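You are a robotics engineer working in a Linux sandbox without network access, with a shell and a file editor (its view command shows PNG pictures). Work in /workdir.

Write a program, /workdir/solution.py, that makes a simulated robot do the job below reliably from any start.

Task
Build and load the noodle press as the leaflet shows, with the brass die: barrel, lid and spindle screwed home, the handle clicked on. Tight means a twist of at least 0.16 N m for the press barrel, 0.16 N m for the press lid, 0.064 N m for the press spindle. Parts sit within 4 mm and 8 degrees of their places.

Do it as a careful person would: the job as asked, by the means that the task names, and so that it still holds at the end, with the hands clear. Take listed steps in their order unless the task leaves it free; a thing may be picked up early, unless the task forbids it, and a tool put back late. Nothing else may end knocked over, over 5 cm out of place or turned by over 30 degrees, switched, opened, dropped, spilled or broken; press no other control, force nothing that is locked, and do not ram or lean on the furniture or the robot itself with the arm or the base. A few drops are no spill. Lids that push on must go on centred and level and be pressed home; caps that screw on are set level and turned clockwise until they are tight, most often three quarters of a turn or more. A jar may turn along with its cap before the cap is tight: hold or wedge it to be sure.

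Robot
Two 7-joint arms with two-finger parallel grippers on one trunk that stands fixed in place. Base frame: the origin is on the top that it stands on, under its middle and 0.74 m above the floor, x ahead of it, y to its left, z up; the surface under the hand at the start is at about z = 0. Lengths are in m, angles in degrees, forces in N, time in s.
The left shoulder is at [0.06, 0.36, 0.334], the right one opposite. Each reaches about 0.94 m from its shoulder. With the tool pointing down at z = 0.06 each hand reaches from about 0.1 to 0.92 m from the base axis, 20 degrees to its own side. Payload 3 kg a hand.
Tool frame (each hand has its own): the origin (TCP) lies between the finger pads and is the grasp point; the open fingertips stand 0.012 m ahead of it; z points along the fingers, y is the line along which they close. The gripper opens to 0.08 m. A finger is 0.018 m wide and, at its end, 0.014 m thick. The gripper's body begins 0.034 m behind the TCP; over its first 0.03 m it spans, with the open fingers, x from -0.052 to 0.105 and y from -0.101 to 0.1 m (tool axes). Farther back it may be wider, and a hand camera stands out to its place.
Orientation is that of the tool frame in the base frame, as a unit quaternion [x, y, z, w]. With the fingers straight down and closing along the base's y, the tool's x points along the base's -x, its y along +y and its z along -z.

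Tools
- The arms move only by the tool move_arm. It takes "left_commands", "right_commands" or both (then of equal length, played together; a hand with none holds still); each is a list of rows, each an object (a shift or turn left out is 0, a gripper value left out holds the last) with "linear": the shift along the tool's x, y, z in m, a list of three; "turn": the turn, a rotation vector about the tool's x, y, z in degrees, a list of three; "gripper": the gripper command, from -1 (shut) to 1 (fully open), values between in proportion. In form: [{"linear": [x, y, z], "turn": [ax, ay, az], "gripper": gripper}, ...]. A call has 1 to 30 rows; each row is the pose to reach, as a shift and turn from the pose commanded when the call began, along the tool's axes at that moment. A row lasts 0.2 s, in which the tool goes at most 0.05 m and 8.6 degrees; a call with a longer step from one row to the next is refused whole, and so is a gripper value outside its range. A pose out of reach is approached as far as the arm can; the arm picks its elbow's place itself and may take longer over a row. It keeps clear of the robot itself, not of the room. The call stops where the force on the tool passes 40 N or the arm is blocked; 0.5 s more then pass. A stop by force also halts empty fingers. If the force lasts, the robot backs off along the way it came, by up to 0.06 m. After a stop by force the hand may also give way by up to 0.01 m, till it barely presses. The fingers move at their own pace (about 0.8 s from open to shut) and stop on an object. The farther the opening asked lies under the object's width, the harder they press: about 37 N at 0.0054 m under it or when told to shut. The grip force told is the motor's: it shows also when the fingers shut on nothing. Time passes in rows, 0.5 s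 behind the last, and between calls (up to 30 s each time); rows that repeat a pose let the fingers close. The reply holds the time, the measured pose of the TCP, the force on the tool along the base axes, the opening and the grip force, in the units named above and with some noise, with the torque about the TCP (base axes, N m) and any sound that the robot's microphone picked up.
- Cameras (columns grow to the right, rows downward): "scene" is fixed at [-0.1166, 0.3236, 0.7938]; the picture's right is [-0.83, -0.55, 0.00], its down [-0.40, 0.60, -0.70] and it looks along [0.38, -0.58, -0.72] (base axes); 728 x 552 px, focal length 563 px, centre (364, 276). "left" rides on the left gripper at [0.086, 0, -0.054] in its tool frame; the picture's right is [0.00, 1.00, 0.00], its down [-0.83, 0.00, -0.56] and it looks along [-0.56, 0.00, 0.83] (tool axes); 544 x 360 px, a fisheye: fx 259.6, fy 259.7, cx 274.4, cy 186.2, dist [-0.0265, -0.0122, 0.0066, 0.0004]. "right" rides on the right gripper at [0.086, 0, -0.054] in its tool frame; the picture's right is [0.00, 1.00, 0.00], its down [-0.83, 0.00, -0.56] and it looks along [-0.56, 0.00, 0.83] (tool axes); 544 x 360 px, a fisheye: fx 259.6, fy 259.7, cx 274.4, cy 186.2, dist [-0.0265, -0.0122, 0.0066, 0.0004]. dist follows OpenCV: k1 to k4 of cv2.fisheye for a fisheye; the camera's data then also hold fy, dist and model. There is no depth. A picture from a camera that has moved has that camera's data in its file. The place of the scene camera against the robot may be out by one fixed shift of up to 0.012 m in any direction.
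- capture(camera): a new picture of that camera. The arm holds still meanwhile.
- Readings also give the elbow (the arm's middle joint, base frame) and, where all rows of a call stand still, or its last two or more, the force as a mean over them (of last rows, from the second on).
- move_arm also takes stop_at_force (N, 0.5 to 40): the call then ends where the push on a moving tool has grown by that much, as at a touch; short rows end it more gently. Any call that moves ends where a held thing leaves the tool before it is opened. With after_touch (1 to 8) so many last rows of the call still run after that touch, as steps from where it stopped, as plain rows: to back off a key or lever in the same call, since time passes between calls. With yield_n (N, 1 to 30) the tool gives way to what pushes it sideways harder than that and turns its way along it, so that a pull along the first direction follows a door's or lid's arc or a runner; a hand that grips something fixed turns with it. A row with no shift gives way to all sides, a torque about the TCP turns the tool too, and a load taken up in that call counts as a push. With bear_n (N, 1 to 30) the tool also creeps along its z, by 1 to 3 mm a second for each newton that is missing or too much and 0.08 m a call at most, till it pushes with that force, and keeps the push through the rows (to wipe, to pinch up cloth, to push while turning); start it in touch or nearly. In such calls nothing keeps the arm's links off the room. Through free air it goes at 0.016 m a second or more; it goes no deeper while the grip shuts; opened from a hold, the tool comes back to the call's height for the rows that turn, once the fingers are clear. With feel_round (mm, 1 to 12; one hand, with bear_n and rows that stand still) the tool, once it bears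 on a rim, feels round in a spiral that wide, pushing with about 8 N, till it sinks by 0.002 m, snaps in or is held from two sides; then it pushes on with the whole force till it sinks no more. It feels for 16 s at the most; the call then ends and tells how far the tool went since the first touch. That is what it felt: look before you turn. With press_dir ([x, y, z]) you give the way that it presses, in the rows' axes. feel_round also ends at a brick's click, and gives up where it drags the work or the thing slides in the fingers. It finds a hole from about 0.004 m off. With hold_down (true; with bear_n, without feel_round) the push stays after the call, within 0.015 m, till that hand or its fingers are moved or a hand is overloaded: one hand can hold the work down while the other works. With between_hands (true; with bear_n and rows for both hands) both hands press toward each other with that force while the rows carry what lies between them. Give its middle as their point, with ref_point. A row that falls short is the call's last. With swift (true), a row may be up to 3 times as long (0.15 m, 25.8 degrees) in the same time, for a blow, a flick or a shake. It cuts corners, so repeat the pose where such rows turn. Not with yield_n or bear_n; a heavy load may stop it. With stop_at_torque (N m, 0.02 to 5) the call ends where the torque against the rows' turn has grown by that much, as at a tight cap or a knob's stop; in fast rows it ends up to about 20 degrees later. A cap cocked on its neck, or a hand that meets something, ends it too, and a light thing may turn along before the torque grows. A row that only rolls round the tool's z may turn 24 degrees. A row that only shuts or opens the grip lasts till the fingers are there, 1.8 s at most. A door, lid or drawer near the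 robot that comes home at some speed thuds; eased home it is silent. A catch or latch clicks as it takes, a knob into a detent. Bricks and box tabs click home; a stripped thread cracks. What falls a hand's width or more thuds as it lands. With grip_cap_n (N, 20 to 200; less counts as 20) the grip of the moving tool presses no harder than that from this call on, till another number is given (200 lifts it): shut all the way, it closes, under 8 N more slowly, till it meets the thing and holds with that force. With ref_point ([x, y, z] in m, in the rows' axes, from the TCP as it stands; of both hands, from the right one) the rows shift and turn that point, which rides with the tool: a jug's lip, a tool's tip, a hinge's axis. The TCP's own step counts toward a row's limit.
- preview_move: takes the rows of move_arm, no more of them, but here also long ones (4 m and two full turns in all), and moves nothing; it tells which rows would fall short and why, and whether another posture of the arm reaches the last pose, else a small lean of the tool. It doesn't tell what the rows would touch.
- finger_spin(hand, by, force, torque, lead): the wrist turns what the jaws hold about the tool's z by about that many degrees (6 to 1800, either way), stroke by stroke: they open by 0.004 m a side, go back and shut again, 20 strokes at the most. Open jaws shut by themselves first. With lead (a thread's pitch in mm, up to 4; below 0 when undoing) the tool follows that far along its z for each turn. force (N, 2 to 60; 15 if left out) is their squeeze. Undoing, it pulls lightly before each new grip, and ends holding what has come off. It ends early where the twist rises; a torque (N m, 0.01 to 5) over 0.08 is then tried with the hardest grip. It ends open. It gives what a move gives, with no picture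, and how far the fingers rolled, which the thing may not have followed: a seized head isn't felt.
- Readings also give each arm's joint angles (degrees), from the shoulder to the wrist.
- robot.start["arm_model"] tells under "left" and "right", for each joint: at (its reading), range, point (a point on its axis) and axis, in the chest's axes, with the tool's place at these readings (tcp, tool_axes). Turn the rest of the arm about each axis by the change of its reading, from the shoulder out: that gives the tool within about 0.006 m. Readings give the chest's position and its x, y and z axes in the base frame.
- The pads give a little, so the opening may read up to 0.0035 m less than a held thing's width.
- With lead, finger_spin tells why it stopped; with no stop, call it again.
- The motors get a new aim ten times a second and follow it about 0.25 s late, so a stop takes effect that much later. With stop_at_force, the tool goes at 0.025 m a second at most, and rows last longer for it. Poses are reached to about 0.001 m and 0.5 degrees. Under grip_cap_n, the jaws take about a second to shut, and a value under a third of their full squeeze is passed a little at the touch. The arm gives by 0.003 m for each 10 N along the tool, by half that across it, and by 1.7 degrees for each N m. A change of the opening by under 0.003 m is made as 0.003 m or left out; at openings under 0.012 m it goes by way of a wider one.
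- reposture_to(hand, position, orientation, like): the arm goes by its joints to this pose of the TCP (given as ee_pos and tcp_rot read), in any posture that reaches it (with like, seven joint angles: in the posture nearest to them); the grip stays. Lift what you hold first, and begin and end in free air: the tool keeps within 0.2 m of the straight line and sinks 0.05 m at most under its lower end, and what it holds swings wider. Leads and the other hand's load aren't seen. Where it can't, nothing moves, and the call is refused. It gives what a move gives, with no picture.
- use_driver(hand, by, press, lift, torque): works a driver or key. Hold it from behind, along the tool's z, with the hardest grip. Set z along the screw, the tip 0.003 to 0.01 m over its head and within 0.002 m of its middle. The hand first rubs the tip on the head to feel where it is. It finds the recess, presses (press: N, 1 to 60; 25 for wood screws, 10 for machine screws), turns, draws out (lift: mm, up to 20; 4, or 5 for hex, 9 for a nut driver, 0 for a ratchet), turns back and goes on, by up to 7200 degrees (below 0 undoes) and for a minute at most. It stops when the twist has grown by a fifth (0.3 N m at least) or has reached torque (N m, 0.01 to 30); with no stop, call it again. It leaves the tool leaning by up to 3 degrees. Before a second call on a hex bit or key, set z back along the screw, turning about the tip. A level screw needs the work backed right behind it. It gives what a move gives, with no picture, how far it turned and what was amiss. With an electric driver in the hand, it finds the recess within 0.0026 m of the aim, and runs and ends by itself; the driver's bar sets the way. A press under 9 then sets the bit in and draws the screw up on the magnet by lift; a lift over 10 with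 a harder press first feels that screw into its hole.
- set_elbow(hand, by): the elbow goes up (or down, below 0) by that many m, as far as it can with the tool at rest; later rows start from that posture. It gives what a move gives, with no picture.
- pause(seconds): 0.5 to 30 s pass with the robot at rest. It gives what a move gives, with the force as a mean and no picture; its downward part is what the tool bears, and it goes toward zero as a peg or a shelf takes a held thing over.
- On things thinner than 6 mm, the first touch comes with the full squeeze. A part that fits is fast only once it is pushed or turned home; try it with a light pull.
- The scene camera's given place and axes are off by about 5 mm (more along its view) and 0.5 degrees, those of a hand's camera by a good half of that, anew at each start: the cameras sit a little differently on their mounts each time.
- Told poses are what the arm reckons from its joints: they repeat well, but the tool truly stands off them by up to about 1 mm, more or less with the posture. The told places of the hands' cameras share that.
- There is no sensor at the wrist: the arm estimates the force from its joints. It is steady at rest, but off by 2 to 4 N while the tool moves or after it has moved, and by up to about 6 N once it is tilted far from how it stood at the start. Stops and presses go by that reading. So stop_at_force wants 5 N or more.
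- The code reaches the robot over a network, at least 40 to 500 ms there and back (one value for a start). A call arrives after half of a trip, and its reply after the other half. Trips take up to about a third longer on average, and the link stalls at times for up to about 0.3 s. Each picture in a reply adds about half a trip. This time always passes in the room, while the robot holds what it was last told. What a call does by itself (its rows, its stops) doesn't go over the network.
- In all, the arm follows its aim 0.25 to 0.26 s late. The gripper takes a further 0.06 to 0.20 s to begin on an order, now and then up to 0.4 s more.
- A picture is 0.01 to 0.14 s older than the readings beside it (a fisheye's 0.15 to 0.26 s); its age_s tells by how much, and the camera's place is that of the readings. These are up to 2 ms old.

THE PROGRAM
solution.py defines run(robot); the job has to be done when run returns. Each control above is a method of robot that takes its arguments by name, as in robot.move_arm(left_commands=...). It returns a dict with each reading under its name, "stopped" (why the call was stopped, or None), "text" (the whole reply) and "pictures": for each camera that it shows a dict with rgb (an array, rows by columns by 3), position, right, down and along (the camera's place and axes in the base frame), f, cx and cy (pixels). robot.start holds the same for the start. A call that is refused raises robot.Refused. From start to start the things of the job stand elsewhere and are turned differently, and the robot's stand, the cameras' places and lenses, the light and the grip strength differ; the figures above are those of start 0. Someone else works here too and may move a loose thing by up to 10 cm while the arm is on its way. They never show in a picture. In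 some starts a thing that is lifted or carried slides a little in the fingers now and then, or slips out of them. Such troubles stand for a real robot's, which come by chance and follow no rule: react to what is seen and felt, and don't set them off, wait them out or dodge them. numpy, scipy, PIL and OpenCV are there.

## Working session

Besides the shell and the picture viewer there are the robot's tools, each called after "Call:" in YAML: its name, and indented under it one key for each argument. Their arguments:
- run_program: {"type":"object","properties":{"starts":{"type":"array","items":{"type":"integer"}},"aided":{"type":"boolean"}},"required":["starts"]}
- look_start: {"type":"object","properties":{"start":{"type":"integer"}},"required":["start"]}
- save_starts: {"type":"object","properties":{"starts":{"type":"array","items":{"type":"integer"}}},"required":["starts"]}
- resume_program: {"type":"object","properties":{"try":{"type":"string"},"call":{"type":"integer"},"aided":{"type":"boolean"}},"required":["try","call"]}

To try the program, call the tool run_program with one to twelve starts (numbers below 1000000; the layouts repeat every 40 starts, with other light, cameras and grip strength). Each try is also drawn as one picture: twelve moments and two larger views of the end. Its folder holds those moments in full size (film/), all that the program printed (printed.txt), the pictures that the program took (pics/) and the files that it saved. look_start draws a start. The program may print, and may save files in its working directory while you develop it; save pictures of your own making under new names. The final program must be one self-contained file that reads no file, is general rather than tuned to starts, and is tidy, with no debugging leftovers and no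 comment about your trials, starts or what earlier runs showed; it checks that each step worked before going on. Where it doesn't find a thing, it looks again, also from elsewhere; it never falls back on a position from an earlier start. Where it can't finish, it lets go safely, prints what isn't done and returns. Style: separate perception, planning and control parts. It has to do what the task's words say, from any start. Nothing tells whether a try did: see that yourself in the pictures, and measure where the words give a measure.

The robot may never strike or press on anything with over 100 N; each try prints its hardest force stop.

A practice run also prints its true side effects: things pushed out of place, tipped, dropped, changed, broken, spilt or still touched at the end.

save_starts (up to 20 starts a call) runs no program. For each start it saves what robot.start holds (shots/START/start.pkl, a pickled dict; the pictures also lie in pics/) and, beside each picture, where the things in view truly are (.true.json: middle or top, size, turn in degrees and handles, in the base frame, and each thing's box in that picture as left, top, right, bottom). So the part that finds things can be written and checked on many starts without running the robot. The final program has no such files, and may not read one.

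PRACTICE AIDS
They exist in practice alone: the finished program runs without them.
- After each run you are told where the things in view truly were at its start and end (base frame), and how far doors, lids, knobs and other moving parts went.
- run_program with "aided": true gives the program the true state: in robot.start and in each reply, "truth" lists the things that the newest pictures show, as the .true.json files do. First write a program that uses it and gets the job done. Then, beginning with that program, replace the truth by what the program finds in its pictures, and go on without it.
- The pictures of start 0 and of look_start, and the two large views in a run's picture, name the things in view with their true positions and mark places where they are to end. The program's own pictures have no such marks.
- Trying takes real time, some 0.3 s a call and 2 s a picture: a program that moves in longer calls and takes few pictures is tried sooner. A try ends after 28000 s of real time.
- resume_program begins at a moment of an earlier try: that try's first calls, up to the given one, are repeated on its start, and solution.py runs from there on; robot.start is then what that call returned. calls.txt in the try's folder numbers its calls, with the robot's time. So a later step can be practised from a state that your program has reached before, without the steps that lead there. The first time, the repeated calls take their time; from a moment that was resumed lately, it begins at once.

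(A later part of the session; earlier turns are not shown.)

```bash
cd /workdir && cat src/e_job.py
```

```text
# =============================================================================================
# The job
# =============================================================================================

class Lookout:
    """Takes the cameras where they are needed, and keeps the scene up to date."""

    MOST_LEAN = 3.0
    SWEEPS = ((0.35, 0), (0.45, 40), (0.38, -40))

    def __init__(self, scene, planner, mover):
        self.scene, self.planner, self.mover = scene, planner, mover
        self.finder = Finder(scene)
        self.elusive = set()   # the parts that have proved hard to see

    def view_from(self, arm, pose):
        self.mover.travel(arm, pose)
        return arm.view()

    def accept(self, name, sighting):
        """Note a sighting if it is good enough."""
        if sighting.score < (KINDS[name].faintest if name in self.elusive else KINDS[name].least):
            return False
        self.scene.things[name] = sighting.pose
        clutter = self.scene.clutter
        if clutter and clutter.clearance(foot_of(name, sighting.pose)) < 0:
            self.scene.clutter = clutter.without(cones_of(name, sighting.pose))
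        return True

    def spot(self, name, chart, expected=None):
        """Look for a part on a chart, and for what it stands in.  Returns whether it was found."""
        if name in CARRIERS:
            carrier = CARRIERS[name][0]
            self.accept(carrier, self.finder.find(carrier, chart, self.scene.things.get(carrier)))
        return self.accept(name, self.finder.find(name, chart, expected))

    def sweep(self, ahead, swing):
        """Views of the whole table, half of them by each hand."""
        views = []
        for arm in self.mover.ready_first:
            own = [self.view_from(arm, frame((ahead, arm.side * y, 0.36),
                                             hand_axes((swing - 90) * arm.side, -21)))
                   for y in (-0.04, 0.14, 0.32, 0.5)]
            arm.eye.wood = wood_tone(own)
            views += own
        return views

    def survey(self):
        """Find everything on the table, and learn how each camera sits on its hand."""
        views = []
        for sweep in self.SWEEPS:
            views += self.sweep(*sweep)
            chart = Chart(views)
            if all([self.accept(name, self.finder.find(name, chart))
                    for name in KINDS if name not in self.scene.things]):
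                break
        if "stand" not in self.scene.things:
            raise Trouble("the stand is not to be seen")
        known = self.scene.fixed + self.scene.guards + self.scene.cones(KINDS)
        self.scene.clutter = Clutter(chart, known)
        self.calibrate()
        for name, pose in list(self.scene.things.items()):
            if name != "stand":
                self.accept(name, self.finder.settle(name, pose, views))

    def calibrate(self):
        neck, views = apply(self.scene.things["stand"], 0.06 * UP), []
        for arm in self.mover.ready_first:
            for swing, reach in ((-90, 0.155), (0, 0.155), (0, 0.22), (90, 0.155), (45, 0.29)):
                pose = self.planner.viewpoint(arm, neck, reach, swing - 90 * arm.side)
                if pose is not None:
                    views.append(self.view_from(arm, pose))
        self.scene.things["stand"], support = calibrate(self.scene.things["stand"], views)
        if support < 0.3:
            raise Trouble("the cameras can't make out the stand")

    def views_of(self, place, reach, lean):
        """Views of a place from two sides, by the hand that is already out if it can."""
        for arm in self.mover.ready_first:
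            poses = [self.planner.viewpoint(arm, place, reach, swing - 60 * arm.side, lean, 45)
                     for swing in (-50, 50)]
            if all(pose is not None for pose in poses):
                return [self.view_from(arm, pose) for pose in poses]
        return []

    def review(self, chart, near, sought):
        """Look again for the loose things around a place; the sought part may have pushed them."""
        for name in KINDS:
            pose = self.scene.things.get(name)
            if name in (sought, *self.scene.press) or pose is None:
                continue
            if np.linalg.norm((middle_of(name, pose) - near)[:2]) < 0.17:
                sighting = Finder(self.scene.without(sought)).find(name, chart, pose)
                if sighting.score > KINDS[name].lookalike:
                    self.accept(name, sighting)

    def search(self, name, near=None, expected=None):
        """Find a part that is not where it was thought to be, first nearby and then everywhere."""
        views = [] if near is None else self.views_of((*near[:2], 0.0), 0.35, -20)
        if views:
            chart = Chart(views, near, (0.2, 0.2))
            self.review(chart, near, name)
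            if self.spot(name, chart, expected):
                if self.scene.over_press(self.scene.things[name], 0.05):
                    self.search_beneath(name)
                return
        if near is not None and self.search_press(name) or self.search_beneath(name):
            return
        for sweep in self.SWEEPS:
            views += self.sweep(*sweep)
            if self.spot(name, Chart(views)):
                return
        self.elusive.add(name)
        raise Trouble(f"the {name} is not to be seen")

    def search_beneath(self, name):
        """Look for a part under the stand, from low down."""
        foot = self.scene.on_axis(0.0)[:3, 3]
        views = self.views_of(foot, 0.22, 15)
        return bool(views) and self.accept(
            name, self.finder.find(name, Chart(views, foot, (0.08, 0.08))))

    def search_press(self, name):
        """Look for a part on the press, in its place or caught on the rim."""
        part = PARTS[name]
        poses = [self.scene.on_axis(height, HANDLE_YAW) for height in (part.home, part.rim)]
        views = self.views_of(middle_of(name, poses[1]), 0.2, 0)
        if not views:
            return False
        best = max((self.finder.on_press(name, pose, views) for pose in poses),
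                   key=lambda sighting: sighting.score)
        if name == "dough" and best.score < 0.2 and self.finder.loaded(views[0]):
            best = Sighting(poses[0], 1.0)
        if best.score < 0.2:
            return False
        self.scene.things[name] = best.pose
        if (best.pose[2, 3] < (part.rim + part.seat) / 2 + 0.001
                and (name != "barrel" or tilt_of(best.pose) < self.MOST_LEAN)):
            self.scene.mount(name, best.pose)
        return True

    def confirm(self, arm, name):
        """Look closely for a part where it was last seen.  Returns whether it is still there; if
        not, it is searched for."""
        before, views = self.scene.things[name], [arm.view()]
        if self.scene.over_press(before):
            if self.finder.on_press(name, before, views).support > 0.25:
                return True
        seen = self.spot(name, Chart(views, middle_of(name, before), (0.12, 0.12)), before)
        now = self.scene.things[name]
        if seen and np.linalg.norm(middle_of(name, now) - middle_of(name, before)) < 0.015:
            return True
        self.search(name, middle_of(name, now), now if seen else None)
        return False

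    def askew(self, arm, name):
        """Whether the hand's camera shows a tall part leaning on its seat on the press."""
        sighting = self.finder.leaning(name, arm.view())
        return sighting.support < 0.2 or tilt_of(sighting.pose) > self.MOST_LEAN

    def at_home(self, arm, name):
        """Whether a part is all the way down in its place on the press, as the hand over it sees
        it; where that view leaves doubt, the part is looked at from two sides."""
        view = arm.view()
        if name == "dough":
            return self.finder.loaded(view)
        home = self.scene.on_axis(PARTS[name].home, heading(self.scene.things[name][:3, 0]))
        sighting = self.finder.on_press(name, home, [view])
        if sighting.support < 0.25:
            views = self.views_of(middle_of(name, home), 0.2, 0)
            sighting = self.finder.on_press(name, home, views or [view])
        return sighting.support > 0.25 and abs(sighting.pose[2, 3] - home[2, 3]) < 0.003


class Handler:
    """Picks parts up, carries them and sets them down."""

    OFFSETS = [np.zeros(3)] + [radius * level(first + angle)
                               for radius, first in ((0.0018, 0), (0.0032, 30))
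                               for angle in (0, 180, 60, 240, 120, 300)]

    def __init__(self, scene, planner, mover, lookout):
        self.scene, self.planner, self.mover, self.lookout = scene, planner, mover, lookout
        self.finder = lookout.finder

    def bring(self, name):
        """Take a part to its place on the press, by way of the table if it has to be regripped."""
        for _ in range(5):
            transfer = self.take(name)
            arm, goal = transfer.grasp.arm, transfer.goal
            if transfer.rest is None:
                self.set_in(arm, goal)
                return
            self.lay_down(arm, goal)
            self.lookout.search(name, goal[:3, 3], transfer.rest)
        raise Trouble(f"the {name} could not be turned upright")

    def take(self, name):
        """Look closely at a part and pick it up.  Returns the transfer that this begins."""
        if name not in self.scene.things:
            self.lookout.search(name)
        for _ in range(6):
            if name in self.scene.press:
                raise Trouble(f"the {name} has turned up on the press")
            transfer = self.planner.transfer(name)
            if transfer is None:
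                self.shove(name)
                continue
            if self.approach(transfer.grasp):
                self.close_on(transfer.grasp)
                return transfer
        self.lookout.elusive.add(name)
        raise Trouble(f"the {name} keeps turning up elsewhere")

    def approach(self, grasp):
        """Hover over a part and look again.  Returns whether the grasp, slightly corrected, still
        holds good."""
        arm, name, planned = grasp.arm, grasp.name, grasp.tool
        self.planner.failures.append(planned)
        self.mover.travel(arm, shifted(planned, Planner.HOVER * UP))
        if not self.lookout.confirm(arm, name):
            return False
        grasp.tool = self.scene.things[name] @ np.linalg.inv(grasp.in_hand)
        if not self.planner.allows(grasp, planned):
            self.planner.failures.pop()
            return False
        return arm.reaches([grasp.tool, shifted(grasp.tool, (Planner.HOVER + 0.02) * UP)])

    def shove(self, name):
        """Shift a part that the fingers can't get around out into the open."""
        shove = self.planner.shove(name)
        arm, tool, place = shove.arm, shove.tool, middle_of(name, self.scene.things[name])
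        back = -Planner.HOVER * tool[:3, 2]
        self.mover.travel(arm, shifted(tool, back + 0.012 * UP))
        arm.open_to(0.08)
        if not self.lookout.confirm(arm, name):
            return
        arm.open_to(Planner.SHOVE_OPENING)
        if shove.on_top:
            arm.ease(shifted(tool, 0.007 * UP))
            if arm.feel(tool[2, 3] - 0.012, 5):
                arm.wipe(shove.shift, 4 if name == "dough" else 9)
        elif arm.ease(tool):
            arm.ease(shifted(tool, shove.shift))
            arm.move(shifted(arm.aim, -0.005 * unit(shove.shift)))
        arm.move(shifted(arm.aim, back + 0.012 * UP), 0.02)
        self.lookout.search(name, place + shove.shift)

    def close_on(self, grasp):
        """Go down around a part, grip it, see that it sits between the fingers, and lift it."""
        arm, name, pose = grasp.arm, grasp.name, self.scene.things[grasp.name]
        arm.open_to(grasp.opening)
        arm.descend(grasp.tool)
        width, squeeze = grasp.width, 0.0023 + 0.0003 * len(self.planner.failures)
        if not (arm.grip_softly(width, squeeze) if name == "dough" else arm.grip(width)):
            raise Trouble(f"the fingers did not get hold of the {name}")
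        closing = grasp.tool[:3, 1]
        pose = shifted(pose, (arm.pose - grasp.tool)[:3, 3] @ closing * closing)
        tcp, square = arm.pose[:3, 3], unit(np.cross(closing, pose[:3, 2]))
        if pose[2, 2] > 0.9:   # the flat pads straighten a part that leans toward one of them
            pose = frame(tcp, turn(square, np.degrees(closing @ pose[:3, 2]))) @ frame(-tcp) @ pose
        grasp.view = arm.view()
        if name != "dough" and not self.scene.over_press(pose):
            sighting = self.finder.gripped(name, pose, grasp.view)
            if sighting.support < 0.15 or distance(sighting.pose, pose) > 0.0045:
                raise Trouble(f"the {name} does not sit between the fingers as it should")
        grasp.in_hand, arm.grasp = np.linalg.inv(arm.pose) @ pose, grasp
        self.scene.handled.add(name)
        arm.rise(0.04)

    def carry(self, arm, goal):
        """Take the held part to a pose.  Returns how it sits in the fingers there."""
        grasp = arm.grasp
        self.mover.travel(arm, goal @ np.linalg.inv(grasp.in_hand))
        self.planner.failures.clear()
        return self.seating(arm)

    def seating(self, arm):
        """The held part's pose in the tool's frame, allowing for how it has slid since the grip."""
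        grasp, view = arm.grasp, arm.view()
        slide = self.finder.slide(grasp.name, grasp.in_hand, grasp.view, view)
        if slide.support < 0.08:
            raise Trouble(f"the {grasp.name} has shifted too far in the fingers")
        in_hand = grasp.in_hand if alike(slide.pose, grasp.in_hand, 0.0008, 1.5) else slide.pose
        if grasp.name == "spindle":
            hanging = self.finder.hanging("spindle", arm.pose @ in_hand, view)
            if hanging.support > 0.25 and angle_between(hanging.pose, arm.pose @ in_hand) > 4.5:
                return np.linalg.inv(arm.pose) @ hanging.pose
        return in_hand

    def lay_down(self, arm, goal):
        grasp = arm.grasp
        tool = goal @ np.linalg.inv(self.carry(arm, shifted(goal, 0.04 * UP)))
        arm.move(shifted(tool, 0.01 * UP), 0.01)
        arm.feel(tool[2, 3] - (0 if grasp.name == "dough" else 0.001), 6)
        arm.release(grasp.opening, Planner.HOVER)

    def set_in(self, arm, goal):
        """Lower the held part into its place, feeling for it if it catches on the rim."""
        name, part = arm.grasp.name, PARTS[arm.grasp.name]
        depth = part.rim - part.seat
        beyond = 0 if name in ("dough", "piston") else 0.006
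        headroom = 0.02 + (STUB_SLIDE if name == "spindle" else 0)
        in_hand = self.carry(arm, shifted(goal, (depth + headroom) * UP))
        for offset in self.OFFSETS:
            seated = shifted(goal, offset) @ np.linalg.inv(in_hand)
            above = shifted(seated, (depth + 0.004) * UP)
            arm.move_exactly(above)
            arm.feel(seated[2, 3] - beyond, part.push)
            if name == "spindle":
                entered = self.start_thread(arm, above, in_hand)
            else:
                inside = seated[2, 3] + min(depth - 0.002, 0.006)
                if arm.pose[2, 3] > inside and name != "dough" and not offset.any():
                    if arm.feel_round(part.push):
                        inside = seated[2, 3] + 0.007
                entered = arm.pose[2, 3] < inside
            if entered or arm.caught(above[2, 3] + 0.012):
                self.scene.mount(name, goal)
                arm.release(arm.grasp.width + 0.012, 0.05)
                return
            in_hand = self.seating(arm)
        raise Trouble(f"the {name} does not go into its place")

    def start_thread(self, arm, above, in_hand):
        """Turn the spindle by hand, and try with a light pull whether its thread has caught."""
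        arm.orbit((arm.pose @ in_hand)[:3, 3], STARTING_TURN, 5)
        if arm.tug():
            return True
        arm.rise(0.015)
        self.mover.travel(arm, shifted(above, 0.012 * UP))
        return False

    def let_go(self, arm):
        """Put down whatever the hand holds, by feel, and lift the hand clear."""
        grasp = arm.grasp
        if grasp and arm.holds() and not (arm.caught(arm.aim[2, 3] + 0.02)
                                          and self.scene.over_press(arm.pose @ grasp.in_hand)):
            goal, beyond = self.scene.things[grasp.name], 0.0
            if grasp.name == "spindle":
                way = self.planner.way_down(grasp)
                goal, beyond, self.scene.things[grasp.name] = way.goal, 0.02, way.rest
            tool = goal @ np.linalg.inv(grasp.in_hand)
            self.mover.travel(arm, shifted(tool, 0.04 * UP))
            arm.feel(tool[2, 3] - beyond, 6, step=0.003)
        arm.open_to(arm.gap + 0.016)
        arm.back_off(np.clip(0.36 - arm.aim[2, 3], 0, Planner.HOVER))


class Job:
    """Builds the press, part by part, and checks every step."""

    ATTEMPTS = 9

    def __init__(self, robot):
        self.link = Link(robot)
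        self.arms = [Arm(self.link, name) for name in ("left", "right")]
        self.scene = Scene([arm.kinematics.shoulder for arm in self.arms])
        self.planner = Planner(self.scene, self.arms)
        self.mover = Mover(self.planner, self.arms)
        self.lookout = Lookout(self.scene, self.planner, self.mover)
        self.handler = Handler(self.scene, self.planner, self.mover, self.lookout)

    def run(self):
        missing = list(PARTS)
        try:
            for arm in self.arms:
                arm.open_to(0.08)
                arm.rise(max(0.36 - arm.aim[2, 3], 0))
            self.lookout.survey()
            while missing:
                self.fit(missing[0])
                del missing[0]
        except Exception as trouble:   # whatever it is, the hands have to come clear
            print(f"Stopped, as {trouble}.")
        self.withdraw()
        print(f"Not fitted: {', '.join(missing)}." if missing else "The press is built and loaded.")

    def withdraw(self):
        for arm in self.arms:
            try:
                if not arm.parked:
                    self.handler.let_go(arm)
                    self.mover.park(arm)
            except Trouble as trouble:
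                print(f"The {arm.name} arm stays where it is, as {trouble}.")

    def fit(self, name):
        for attempt in range(self.ATTEMPTS):
            try:
                if attempt:
                    self.recover(name)
                if name not in self.scene.press:
                    self.handler.bring(name)
                self.secure(name)
                return
            except Trouble as trouble:
                print(f"Trying again, as {trouble}.")
        raise Trouble(f"the {name} could not be fitted")

    def recover(self, name):
        """Free the hand, and find out where the part is now."""
        arm = self.mover.ready_first[0]
        lost_at = arm.pose if arm.grasp and not arm.holds() else None
        if not arm.parked:
            self.handler.let_go(arm)
        last = self.scene.things.get(name) if lost_at is None else lost_at
        if name in self.scene.press:
            self.scene.press.remove(name)
        if last is not None and self.scene.over_press(last) and self.lookout.search_press(name):
            return
        self.lookout.search(name, None if last is None else last[:3, 3])

    def secure(self, name):
        """Make a part that has been set in fast, and see that it is home."""
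        if PARTS[name].pitch:
            self.screw_home(name)
        elif name == "handle":
            self.click_on()
        elif name == "die":
            self.tamp(name)
        if not self.lookout.at_home(self.look_down_on(name), name):
            if PARTS[name].pitch:
                self.unscrew(name)
            elif name == "piston":
                self.tamp(name)
            raise Trouble(f"the {name} is not all the way home")
        self.scene.things[name][2, 3] = PARTS[name].home

    def look_down_on(self, name):
        """An arm whose camera is over a part on the press."""
        arm = self.mover.ready_first[0]
        if not self.scene.over_press(arm.aim) or tilt_of(arm.aim) < 140:
            arm, tool = self.planner.from_above(name, self.mover.ready_first)
            self.mover.travel(arm, shifted(tool, 0.05 * UP))
        return arm

    def reach_around(self, name):
        """Put a hand's open fingers around a part that sits on the press.  Returns the arm."""
        arm, tool = self.planner.from_above(name, self.mover.ready_first)
        self.mover.travel(arm, shifted(tool, 0.05 * UP))
        arm.unwind()
        if name == "barrel" and self.lookout.askew(arm, name):
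            raise Trouble("the barrel stands askew on the stand")
        arm.open_to(PARTS[name].width + 0.028)
        arm.descend(tool)
        return arm

    def tamp(self, name):
        """Push a part that may stick in its seat down with the fingertips."""
        part = PARTS[name]
        arm, tool = self.planner.from_above(name, self.mover.ready_first)
        self.mover.travel(arm, shifted(tool, 0.05 * UP))
        arm.open_to(Planner.SHOVE_OPENING)
        down = part.seat + KINDS[name].height + FINGERTIP
        arm.feel(down - 0.003 * (name == "die"), part.push)
        if name == "die" and arm.pose[2, 3] > down + 0.0018:
            arm.feel_round(part.push)
        proud = arm.pose[2, 3] > down + 0.0018
        arm.rise(0.03)
        arm.open_to(part.width + 0.012)
        if proud:
            raise Trouble(f"the {name} stands proud of its seat")

    def leave(self, arm, name):
        arm.release(PARTS[name].width + 0.016, 0.05)

    def screw_home(self, name):
        part, arm = PARTS[name], self.reach_around(name)
        tight = any(arm.spin(0.43 * part.thread, part.pitch, part.torque) for _ in range(3))
        self.leave(arm, name)
        if not tight:
            raise Trouble(f"the {name} does not get tight")

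    def unscrew(self, name):
        """Back a part off that has jammed on its thread, and leave it level on its seat."""
        part, arm = PARTS[name], self.reach_around(name)
        arm.spin(-part.thread, -part.pitch, 2 * part.torque)
        arm.feel(arm.aim[2, 3] - 0.006, part.push)
        self.leave(arm, name)

    def click_on(self):
        """Turn the handle crosswise, press it down, and try it with a light pull."""
        part, pose = PARTS["handle"], self.scene.things["handle"]
        arm = self.reach_around("handle")
        if not arm.grip(part.width):
            raise Trouble("the fingers did not get hold of the handle")
        sighting = self.lookout.finder.on_press("handle", pose, [arm.view()])
        bar = (sighting.pose if sighting.support > 0.25 else pose)[:3, 0]
        swing = wrap(HANDLE_YAW - heading(bar), 180)
        arm.move(frame(arm.aim[:3, 3], turn(UP, swing) @ arm.aim[:3, :3]))
        pose[:3, :3] = turn(UP, HANDLE_YAW)
        start = arm.aim
        arm.feel(start[2, 3] - 0.02, 32)
        arm.move(shifted(start, (arm.pose[2, 3] - start[2, 3]) * UP))
        fast = arm.tug()
        self.leave(arm, "handle")
        if not fast:
            raise Trouble("the handle did not click on")


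def run(robot):
    Job(robot).run()
```

```bash
cd /workdir && cat src/b2_find.py
```

```text
def bodies(cones):
    return [cone.surface(rings=2, around=20) for cone in cones]


def grown(mask, pixels):
    return cv2.dilate(mask, np.ones((2 * int(pixels) + 1,) * 2, np.uint8)) > 0


def share_of(batches, presumed, weight=50):
    """The mean of some batches of values, drawn toward a presumed one if they are few."""
    values = np.concatenate(batches)
    return (values.sum() + presumed * weight) / (len(values) + weight)


def likeness_of(name, pose, views, others):
    """How much of a thing's silhouette has its colour; and how far that colour ends at the
    silhouette and gives way to the bare table."""
    kind, inside, beside, beyond, wood = KINDS[name], [], [], [], []
    mirrors = name == "barrel" and abs(pose[2, 2]) > 0.9   # on end, it shows the table, darkened
    top = apply(pose, surface_of(name))[:, 2].max()
    roofs = [body for body in bodies(others) if body[:, 2].min() > top]
    for view in views:
        shape, roof = view.cover(bodies(cones_of(name, pose))), view.cover(roofs, spare=1)
        core = view.cover(bodies(cone.placed(pose) for cone in kind.plain or kind.solids))
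        if np.any(core * roof):   # go by whatever shows of it
            core = shape * (1 - roof)
        width = 1 + 0.004 * view.focal[0] / distance(view.camera, pose)
        edge, near, far = (grown(shape, 2 + step * width) for step in range(3))
        seen = view.free > 0
        bare = seen & (view.cover(bodies(others), spare=2) == 0)
        within = seen & ~grown(1 - core, 1)
        dark = np.clip(-4 * view.shine[within] - 0.4, 0, 1)
        inside.append(np.maximum(likeness(view.tint[within], kind.colour), mirrors * dark))
        close, distant = (view.tint[bare & band] for band in (near & ~edge, far & ~near))
        beside.append(likeness(close, kind.colour))
        beyond.append(likeness(distant, kind.colour))
        wood.append(likeness(distant, "wood"))
    spill = max(share_of(beside, 0.2) - share_of(beyond, 0.2), 0)
    return share_of(inside, 0.0, 10), share_of(wood, 0.8) * (1 - spill)


def facing(views, point, count=4):
    """The nearest few of the views that have this point in sight."""
    return sorted((view for view in views if sample(view.free, view.project(point[None]))[0]),
                  key=lambda view: np.linalg.norm(view.camera[:3, 3] - point))[:count]


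def hub_likeness(pose, view):
    """How well the handle's hub suits this pose: by its outline, and by its flat ends, which
    shine evenly but for the dark socket in the lower one."""
    pose, _ = refine("handle", pose, [view], [0.008 * X, 0.008 * Y])
    pose, merit = refine("hub", pose, [view], [0.001 * X, 0.001 * Y])
    for height, outward in ((0, -1), (23, 1)):
        sight = unit(view.camera[:3, 3] - apply(pose, height / 1000 * UP))
        if outward * sight @ pose[:3, 2] > 0.6:
            face, middle = (sample(view.light, view.project(circle.placed(pose).surface()))
                            for circle in (ring(8.3, height), ring(2.5, height)))
            merit *= np.interp(face.std(), (0.13, 0.25), (1, 0.4))
            merit *= 1 if (np.median(face) - middle.mean() > 0.25) == (height == 0) else 0.7
    return merit


class Chart:
    """Views laid out on level planes over the table, so that they can be searched like maps."""

    CELL = 0.003

    def __init__(self, views, middle=(0.39, 0.0), half=(0.35, 0.75)):
        self.views = views
        self.corner = np.subtract(middle[:2], half)
        cells = np.indices(np.rint(2 * np.array(half) / self.CELL).astype(int) + 1)
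        self.places = self.corner + self.CELL * np.moveaxis(cells, 0, -1)

    def layers(self, colour, height, hidden):
        """For each view: where it sees the colour at this height, where it sees at all, and
        how steeply it looks down."""
        points = np.dstack([self.places, np.full(self.places.shape[:2], height)])
        for view in self.views:
            pixels = view.project(points)
            seen = sample(view.free * (1 - view.cover(bodies(hidden), spare=2)), pixels)
            yield (likeness(sample(view.tint, pixels), colour), seen,
                   unit(view.camera[:3, 3] - points)[..., 2])

    def mosaic(self, colour, height, hidden):
        """Where the colour shows at this height, going by the steepest views, and where any
        view sees at all."""
        total = weight = 0
        for like, seen, steep in self.layers(colour, height, hidden):
            total, weight = total + like * seen * steep ** 8, weight + seen * steep ** 8
        known = np.minimum(weight / 0.02, 1).astype(np.float32)
        return (total / (weight + 1e-6) * known).astype(np.float32), known

    @cached_property
    def openness(self):
        """How much of the table around each place is bare wood."""
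        wood, known = (ndimage.uniform_filter(each, 41) for each in self.mosaic("wood", 0.0, ()))
        return (wood + 0.02) / (known + 0.04)

    def sections(self, name, pose, heights):
        """The signed distance from a thing's solids, on small level grids around the origin."""
        ticks = np.arange(-38, 39) * self.CELL
        points = np.stack(np.meshgrid(ticks, ticks, heights, indexing="ij"), -1)
        return np.min([cone.clearance(points) for cone in cones_of(name, pose)], axis=0)

    def candidates(self, name, rest, hidden, count=4):
        """The likeliest poses of a thing that rests on the table at the angle `rest`."""
        kind, pose = KINDS[name], resting(name, rest)
        heights = np.arange(0.001, 0.1, 0.003)
        sections = self.sections(name, pose, heights)
        areas = np.sum(sections < 0, axis=(0, 1))
        like, known = self.mosaic(kind.colour, heights[areas > 0.93 * areas.max()][-1], hidden)

        def share(mask):
            hits, seen = (cv2.filter2D(each, -1, mask / mask.sum(), borderType=cv2.BORDER_CONSTANT)
                          for each in (like, known))
            return hits / (seen + 0.1)

        yaws = np.arange(0, (kind.period or 1) if rest % 180 == 0 else 180, 10)
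        plans = [ndimage.rotate(sections.min(axis=2), yaw, reshape=False, order=1, cval=1.0)
                 for yaw in yaws]
        scores = np.array([share(plan < 0) - share(np.abs(plan - 0.009) < 0.005) for plan in plans])
        scores *= np.minimum(0.4 + 1.5 * self.openness, 1)
        best, score = np.argmax(scores, axis=0), np.max(scores, axis=0)
        peaks = np.argwhere((score == ndimage.maximum_filter(score, 13))
                            & (score > max(0.15, 0.5 * score.max())))
        peaks = sorted(map(tuple, peaks), key=lambda cell: -score[cell])[:count]
        return [resting(name, rest, yaws[best[cell]] + flip, self.places[cell])
                for cell in peaks for flip in ((0,) if rest % 180 == 0 else (0, 180))]


class Clutter:
    """Whatever else stands on the table, as the distance from it.

    Its footprint is where no view sees wood, apart from the known things and their shadows.  It
    is taken to be no taller than it is wide, and to slope away as a propped-up leaflet does.
    """

    CELL = 0.006
    TALLEST = 0.28

    def __init__(self, chart, known):
        self.chart, self.known, self.colours = chart, known, {}
        wood = sightings = 0
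        for like, seen, _ in chart.layers("wood", 0.0, [cone.padded(0.01) for cone in known]):
            wood = np.maximum(wood, ndimage.uniform_filter(like * seen, 3))
            sightings = sightings + seen
        footprint = ndimage.binary_opening((wood < 0.5) & (sightings > 0.9), np.ones((3, 3)))
        footprint = ndimage.binary_closing(footprint, np.ones((3, 3)))[::2, ::2]
        labels, _ = ndimage.label(footprint)
        widths = np.sqrt(np.bincount(labels.ravel()))[labels] * self.CELL
        depths = np.zeros(footprint.shape)
        for row in range(1, len(depths)):
            depths[row] = (depths[row - 1] + self.CELL) * footprint[row]
        slope = 1.8 * ndimage.maximum_filter1d(depths, 9, axis=1)
        self.heights = np.minimum(np.minimum(slope, widths), self.TALLEST) * footprint
        levels = np.arange(0, self.TALLEST + 0.08, self.CELL)
        self.field = ndimage.distance_transform_edt(levels >= self.heights[..., None]) * self.CELL
        self.corner = np.append(chart.corner, 0.0)
        self.wood = ndimage.uniform_filter(wood, 9)[::2, ::2]
        self.widths = widths * footprint

    def without(self, cones):
        """The clutter that is left when something in it has been recognised."""
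        return Clutter(self.chart, self.known + cones)

    def under(self, points, layer):
        cells = (points - self.corner) / self.CELL
        return ndimage.map_coordinates(layer, cells[:, :2].T, order=0)

    def bare(self, points):
        """Which of these points lie over wood that was in plain sight."""
        return self.under(points, self.wood) > 0.7

    def shows(self, colour, points):
        """Whether something unknown of this colour was to be seen at most of these points."""
        if colour not in self.colours:
            like, _ = self.chart.mosaic(colour, 0.01, [cone.padded(0.01) for cone in self.known])
            self.colours[colour] = ndimage.maximum_filter(ndimage.uniform_filter(like, 2), 7)
        return np.median(self.under(points, self.colours[colour][::2, ::2])) > 0.5

    def bulky(self, points):
        """Which of these points lie in something far bigger than any part."""
        return self.under(points, self.widths) > 0.13

    def clearance(self, points):
        cells = np.moveaxis((points - self.corner) / self.CELL, -1, 0)
        return ndimage.map_coordinates(self.field, cells, order=1, mode="nearest") - self.CELL / 2


@dataclass
class Sighting:
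    """A pose, and the shares of: the outline that lies on edges, the silhouette that has the right
    colour, and the surroundings that show only the table."""
    pose: np.ndarray
    support: float = 0.0
    fill: float = 1.0
    free: float = 1.0
    odds: float = 1.0

    @property
    def score(self):
        return self.odds * self.support * self.fill * self.free ** 2


CARRIERS = {"dough": ("saucer", 0.004), "spindle": ("block", 0.006)}


def wood_tone(views):
    """The chroma that most of the table has in these views."""
    points = box_points(np.linspace(0.15, 0.5, 30), np.linspace(-0.6, 0.5, 80), (0,))
    pixels = [view.project(points) for view in views]
    return np.median(np.vstack([sample(view.chroma, each)[sample(view.free, each) > 0.99]
                                for view, each in zip(views, pixels)]), axis=0)


class Finder:
    """Finds the things of the job in views, given what the scene already holds."""

    def __init__(self, scene):
        self.scene = scene

    def others(self, name, near=None):
        """The solids of the other things, or only of those that stand near a place."""
        cones = self.scene.cones(other for other in self.scene.things if other != name)
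        return [cone for cone in cones
                if near is None or np.linalg.norm((cone.start - near)[:2]) < 0.15]

    def settle(self, name, pose, views, reach=0.008):
        """Fit a thing that rests near `pose`, sliding and turning it where it lies."""
        middle = middle_of(name, pose)
        views = facing(views, middle)
        if not views:
            return Sighting(pose)
        swing = 9 if abs(pose[2, 2]) < 0.9 or KINDS[name].period else 0
        swing = 30 if name == "spindle" and pose[2, 2] > 0.9 else swing
        turns, pivot = [swing * UP] * (swing > 0), middle
        if propped(name, pose):
            turns.append(8 * pose[:3, 0])
            pivot = min(apply(pose, surface_of(name)), key=lambda point: point[2])
        pose, support = refine(name, pose, views, [reach * X, reach * Y], turns, pivot,
                               self.others(name, middle))
        return Sighting(pose, support, *likeness_of(name, pose, views, self.others(name)))

    def find(self, name, chart, expected=None):
        """The best sighting of a thing anywhere on the chart, however it lies."""
        kind = KINDS[name]
        hidden = self.scene.cones(other for other in self.scene.things
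                                  if other != name and kind.colour in KINDS[other].colours)
        guesses = [(pose, 1.0 if rest == kind.rests[0] else 0.85)
                   for rest in kind.rests for pose in chart.candidates(name, rest, hidden)]
        carrier, height = CARRIERS.get(name, (None, 0))
        if carrier in self.scene.things:
            seat = frame(self.scene.things[carrier][:3, 3] + height * UP)
            guesses = [(shifted(pose, height * UP * (distance(pose, seat) < 0.05)), 0.8 * odds)
                       for pose, odds in guesses] + [(seat, 1.1)]
        if expected is not None:
            guesses.append((expected, 1.1))
        sightings = [self.weigh(name, self.settle(name, pose, chart.views), odds)
                     for pose, odds in guesses]
        if name == "barrel":
            sightings += self.comb(name, sightings, chart.views)
        if name == "spindle":
            sightings += self.prop_up(name, sightings, chart.views)
        best = max(sightings, key=lambda sighting: sighting.score, default=Sighting(np.eye(4)))
        if name == "handle" and best.score > kind.faintest:
            return self.roll(best, chart.views)
        rivals = [best, replace(self.settle(name, best.pose, chart.views, 0.004), odds=best.odds)]
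        if 180 in kind.rests and abs(best.pose[2, 2]) > 0.9:
            flipped = on_table(name, best.pose[:3, :3] @ turn(X, 180), middle_of(name, best.pose))
            rivals.append(replace(self.settle(name, flipped, chart.views), odds=0.85 * best.odds))
        return max(rivals, key=lambda sighting: sighting.score)

    def comb(self, name, sightings, views):
        """Colour misleads on a shiny part: around doubtful sightings, try it at every heading."""
        places = []
        for sighting in sorted(sightings, key=lambda sighting: -sighting.score):
            place = middle_of(name, sighting.pose)
            if not 0.05 < sighting.score < 0.3:
                break
            if all(np.linalg.norm((place - other)[:2]) > 0.015 for other in places):
                places.append(place)
        poses = [resting(name, KINDS[name].rests[0], yaw, place)
                 for place in places[:3] for yaw in range(0, 360, 18)]
        return [self.weigh(name, self.settle(name, pose, views, 0.015), 1.0) for pose in poses]

    def prop_up(self, name, sightings, views):
        """Where a long part seems to lie against something, try it with either end up on that."""
        poses = [resting(name, rest, heading(sighting.pose[:3, 0]), middle_of(name, sighting.pose))
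                 for sighting in sightings if abs(sighting.pose[2, 2]) < 0.1
                 for rest in (60, 74, 106)]
        fits = [self.weigh(name, self.settle(name, pose, views, 0.015), 0.8) for pose in poses
                if clearance_from(self.others(name), apply(pose, surface_of(name))) < 0.008]
        return [fit for fit in fits if fit.score > 2 * KINDS[name].least]

    def roll(self, sighting, views):
        """The handle's grips look the same however it is rolled about them; go by its hub."""
        axes, place = sighting.pose[:3, :3], middle_of("handle", sighting.pose)
        poses = [on_table("handle", axes @ turn(X, angle), place) for angle in range(0, 360, 90)]
        pose = max(poses, key=lambda pose: (1 + 0.1 * pose[2, 2]) * sum(
            hub_likeness(pose, view) for view in facing(views, place, 2)))
        return replace(self.settle("handle", pose, views, 0.004), odds=sighting.odds)

    def weigh(self, name, sighting, odds):
        """Lower the odds of a sighting at the table's outskirts, where something else stands, and
        where it may be a lookalike because the table is not known to have been bare there.  A part
        that has been in the hand can't be anything that has been lying about from the start."""
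        pose, clutter = sighting.pose, self.scene.clutter
        foot = foot_of(name, pose)
        spine = apply(pose, np.linspace(0.1 * UP, 0.9 * UP, 7) * KINDS[name].height)
        carrier = CARRIERS.get(name, (None,))[0] if name == "dough" or pose[2, 2] > 0.9 else None
        others = self.scene.cones(self.scene.things.keys() - {name, carrier})
        if foot[0, 0] > 0.64 or abs(foot[0, 1]) > 0.67:
            odds *= 0.4
        if (clearance_from(self.scene.fixed + others, spine) < -0.003
                or clutter and clutter.bulky(foot)):
            odds *= 0.15
        bare = clutter and clutter.clearance(foot) > 0
        if not bare and odds * sighting.score < KINDS[name].lookalike:
            odds *= 0.05
        if name in self.scene.handled and clutter.shows(KINDS[name].colour, spine):
            odds *= 0.05
        return replace(sighting, odds=odds)

    def gripped(self, name, pose, view):
        """Fit a part that the fingers have just closed on; it still rests where it did."""
        across = unit(np.cross(view.tool[:3, 1], UP))
        return Sighting(*refine(name, pose, [view], [0.005 * across],
                                others=self.others(name, pose[:3, 3])))

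    def slide(self, name, in_hand, before, now):
        """A part's pose in the tool's frame in a later view; it may have slid and swung between
        the pads since the view `before`, which shows it at `in_hand`."""
        def moved(values):
            return frame((0.01 * values[0], 0, 0.01 * values[1]), turn(Y, 14 * values[2])) @ in_hand

        later, back = copy(before), before.tool @ np.linalg.inv(now.tool)
        later.tone, later.tint = now.tone, now.tint
        others = self.others(name, before.tool[:3, 3]) + [
            cone.placed(back) for cone in self.others(name, now.tool[:3, 3])]
        mirrors = KINDS[name].colour == "steel"
        earlier, edges = (Edges(view, name, before.tool @ in_hand, reach, others, not mirrors)
                          for view, reach in ((before, 2.5), (later, 40)))
        edges.offsets -= earlier.offsets[:, :1]
        edges.weights *= np.sqrt(earlier.weights[:, :1])
        near, far = (align([edges], lambda values: edges.shifts(before.tool @ moved(values)),
                           np.zeros(3), reluctance) for reluctance in (None, 0.15))
        values, support = far if far[1] > 1.25 * near[1] else near
        return Sighting(moved(values), support)

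    def hanging(self, name, pose, view):
        """Fit the angle at which a long part hangs from the fingers."""
        _, closing, _, tcp = view.tool[:3].T
        turns = [4 * closing, 2 * np.cross(closing, UP)]
        return Sighting(*refine(name, pose, [view], [], turns, tcp))

    def on_press(self, name, pose, views):
        """Fit a part that sits on the press: how high and how it is turned, and from several
        views also how far off centre and tilted."""
        below = self.scene.cones(other for other in self.scene.press if other != name)
        several = len(views) > 1
        shifts = [0.008 * UP] + [0.006 * X, 0.006 * Y] * several
        turns = [30 * UP] if KINDS[name].period else [8 * X, 8 * Y] * several
        pose, support = refine(name, pose, views, shifts, turns, others=below)
        return Sighting(pose, support, likeness_of(name, pose, views, below)[0])

    def leaning(self, name, view):
        """Fit the tilt of a tall part whose foot sits on the press."""
        below = self.scene.cones(other for other in self.scene.press if other != name)
        return Sighting(*refine(name, self.scene.things[name], [view], [0.004 * UP], [8 * X, 8 * Y],
                                others=below))

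    def loaded(self, view):
        """Whether the barrel's mouth shows pale dough, not the dark glow of the die."""
        mouth = ring(15, 1000 * KINDS["barrel"].height).placed(self.scene.things["barrel"])
        tint = view.tint[view.cover(bodies([mouth])) > 0]
        return np.maximum(likeness(tint, "cream"), likeness(tint, "steel")).mean() > 0.4
```

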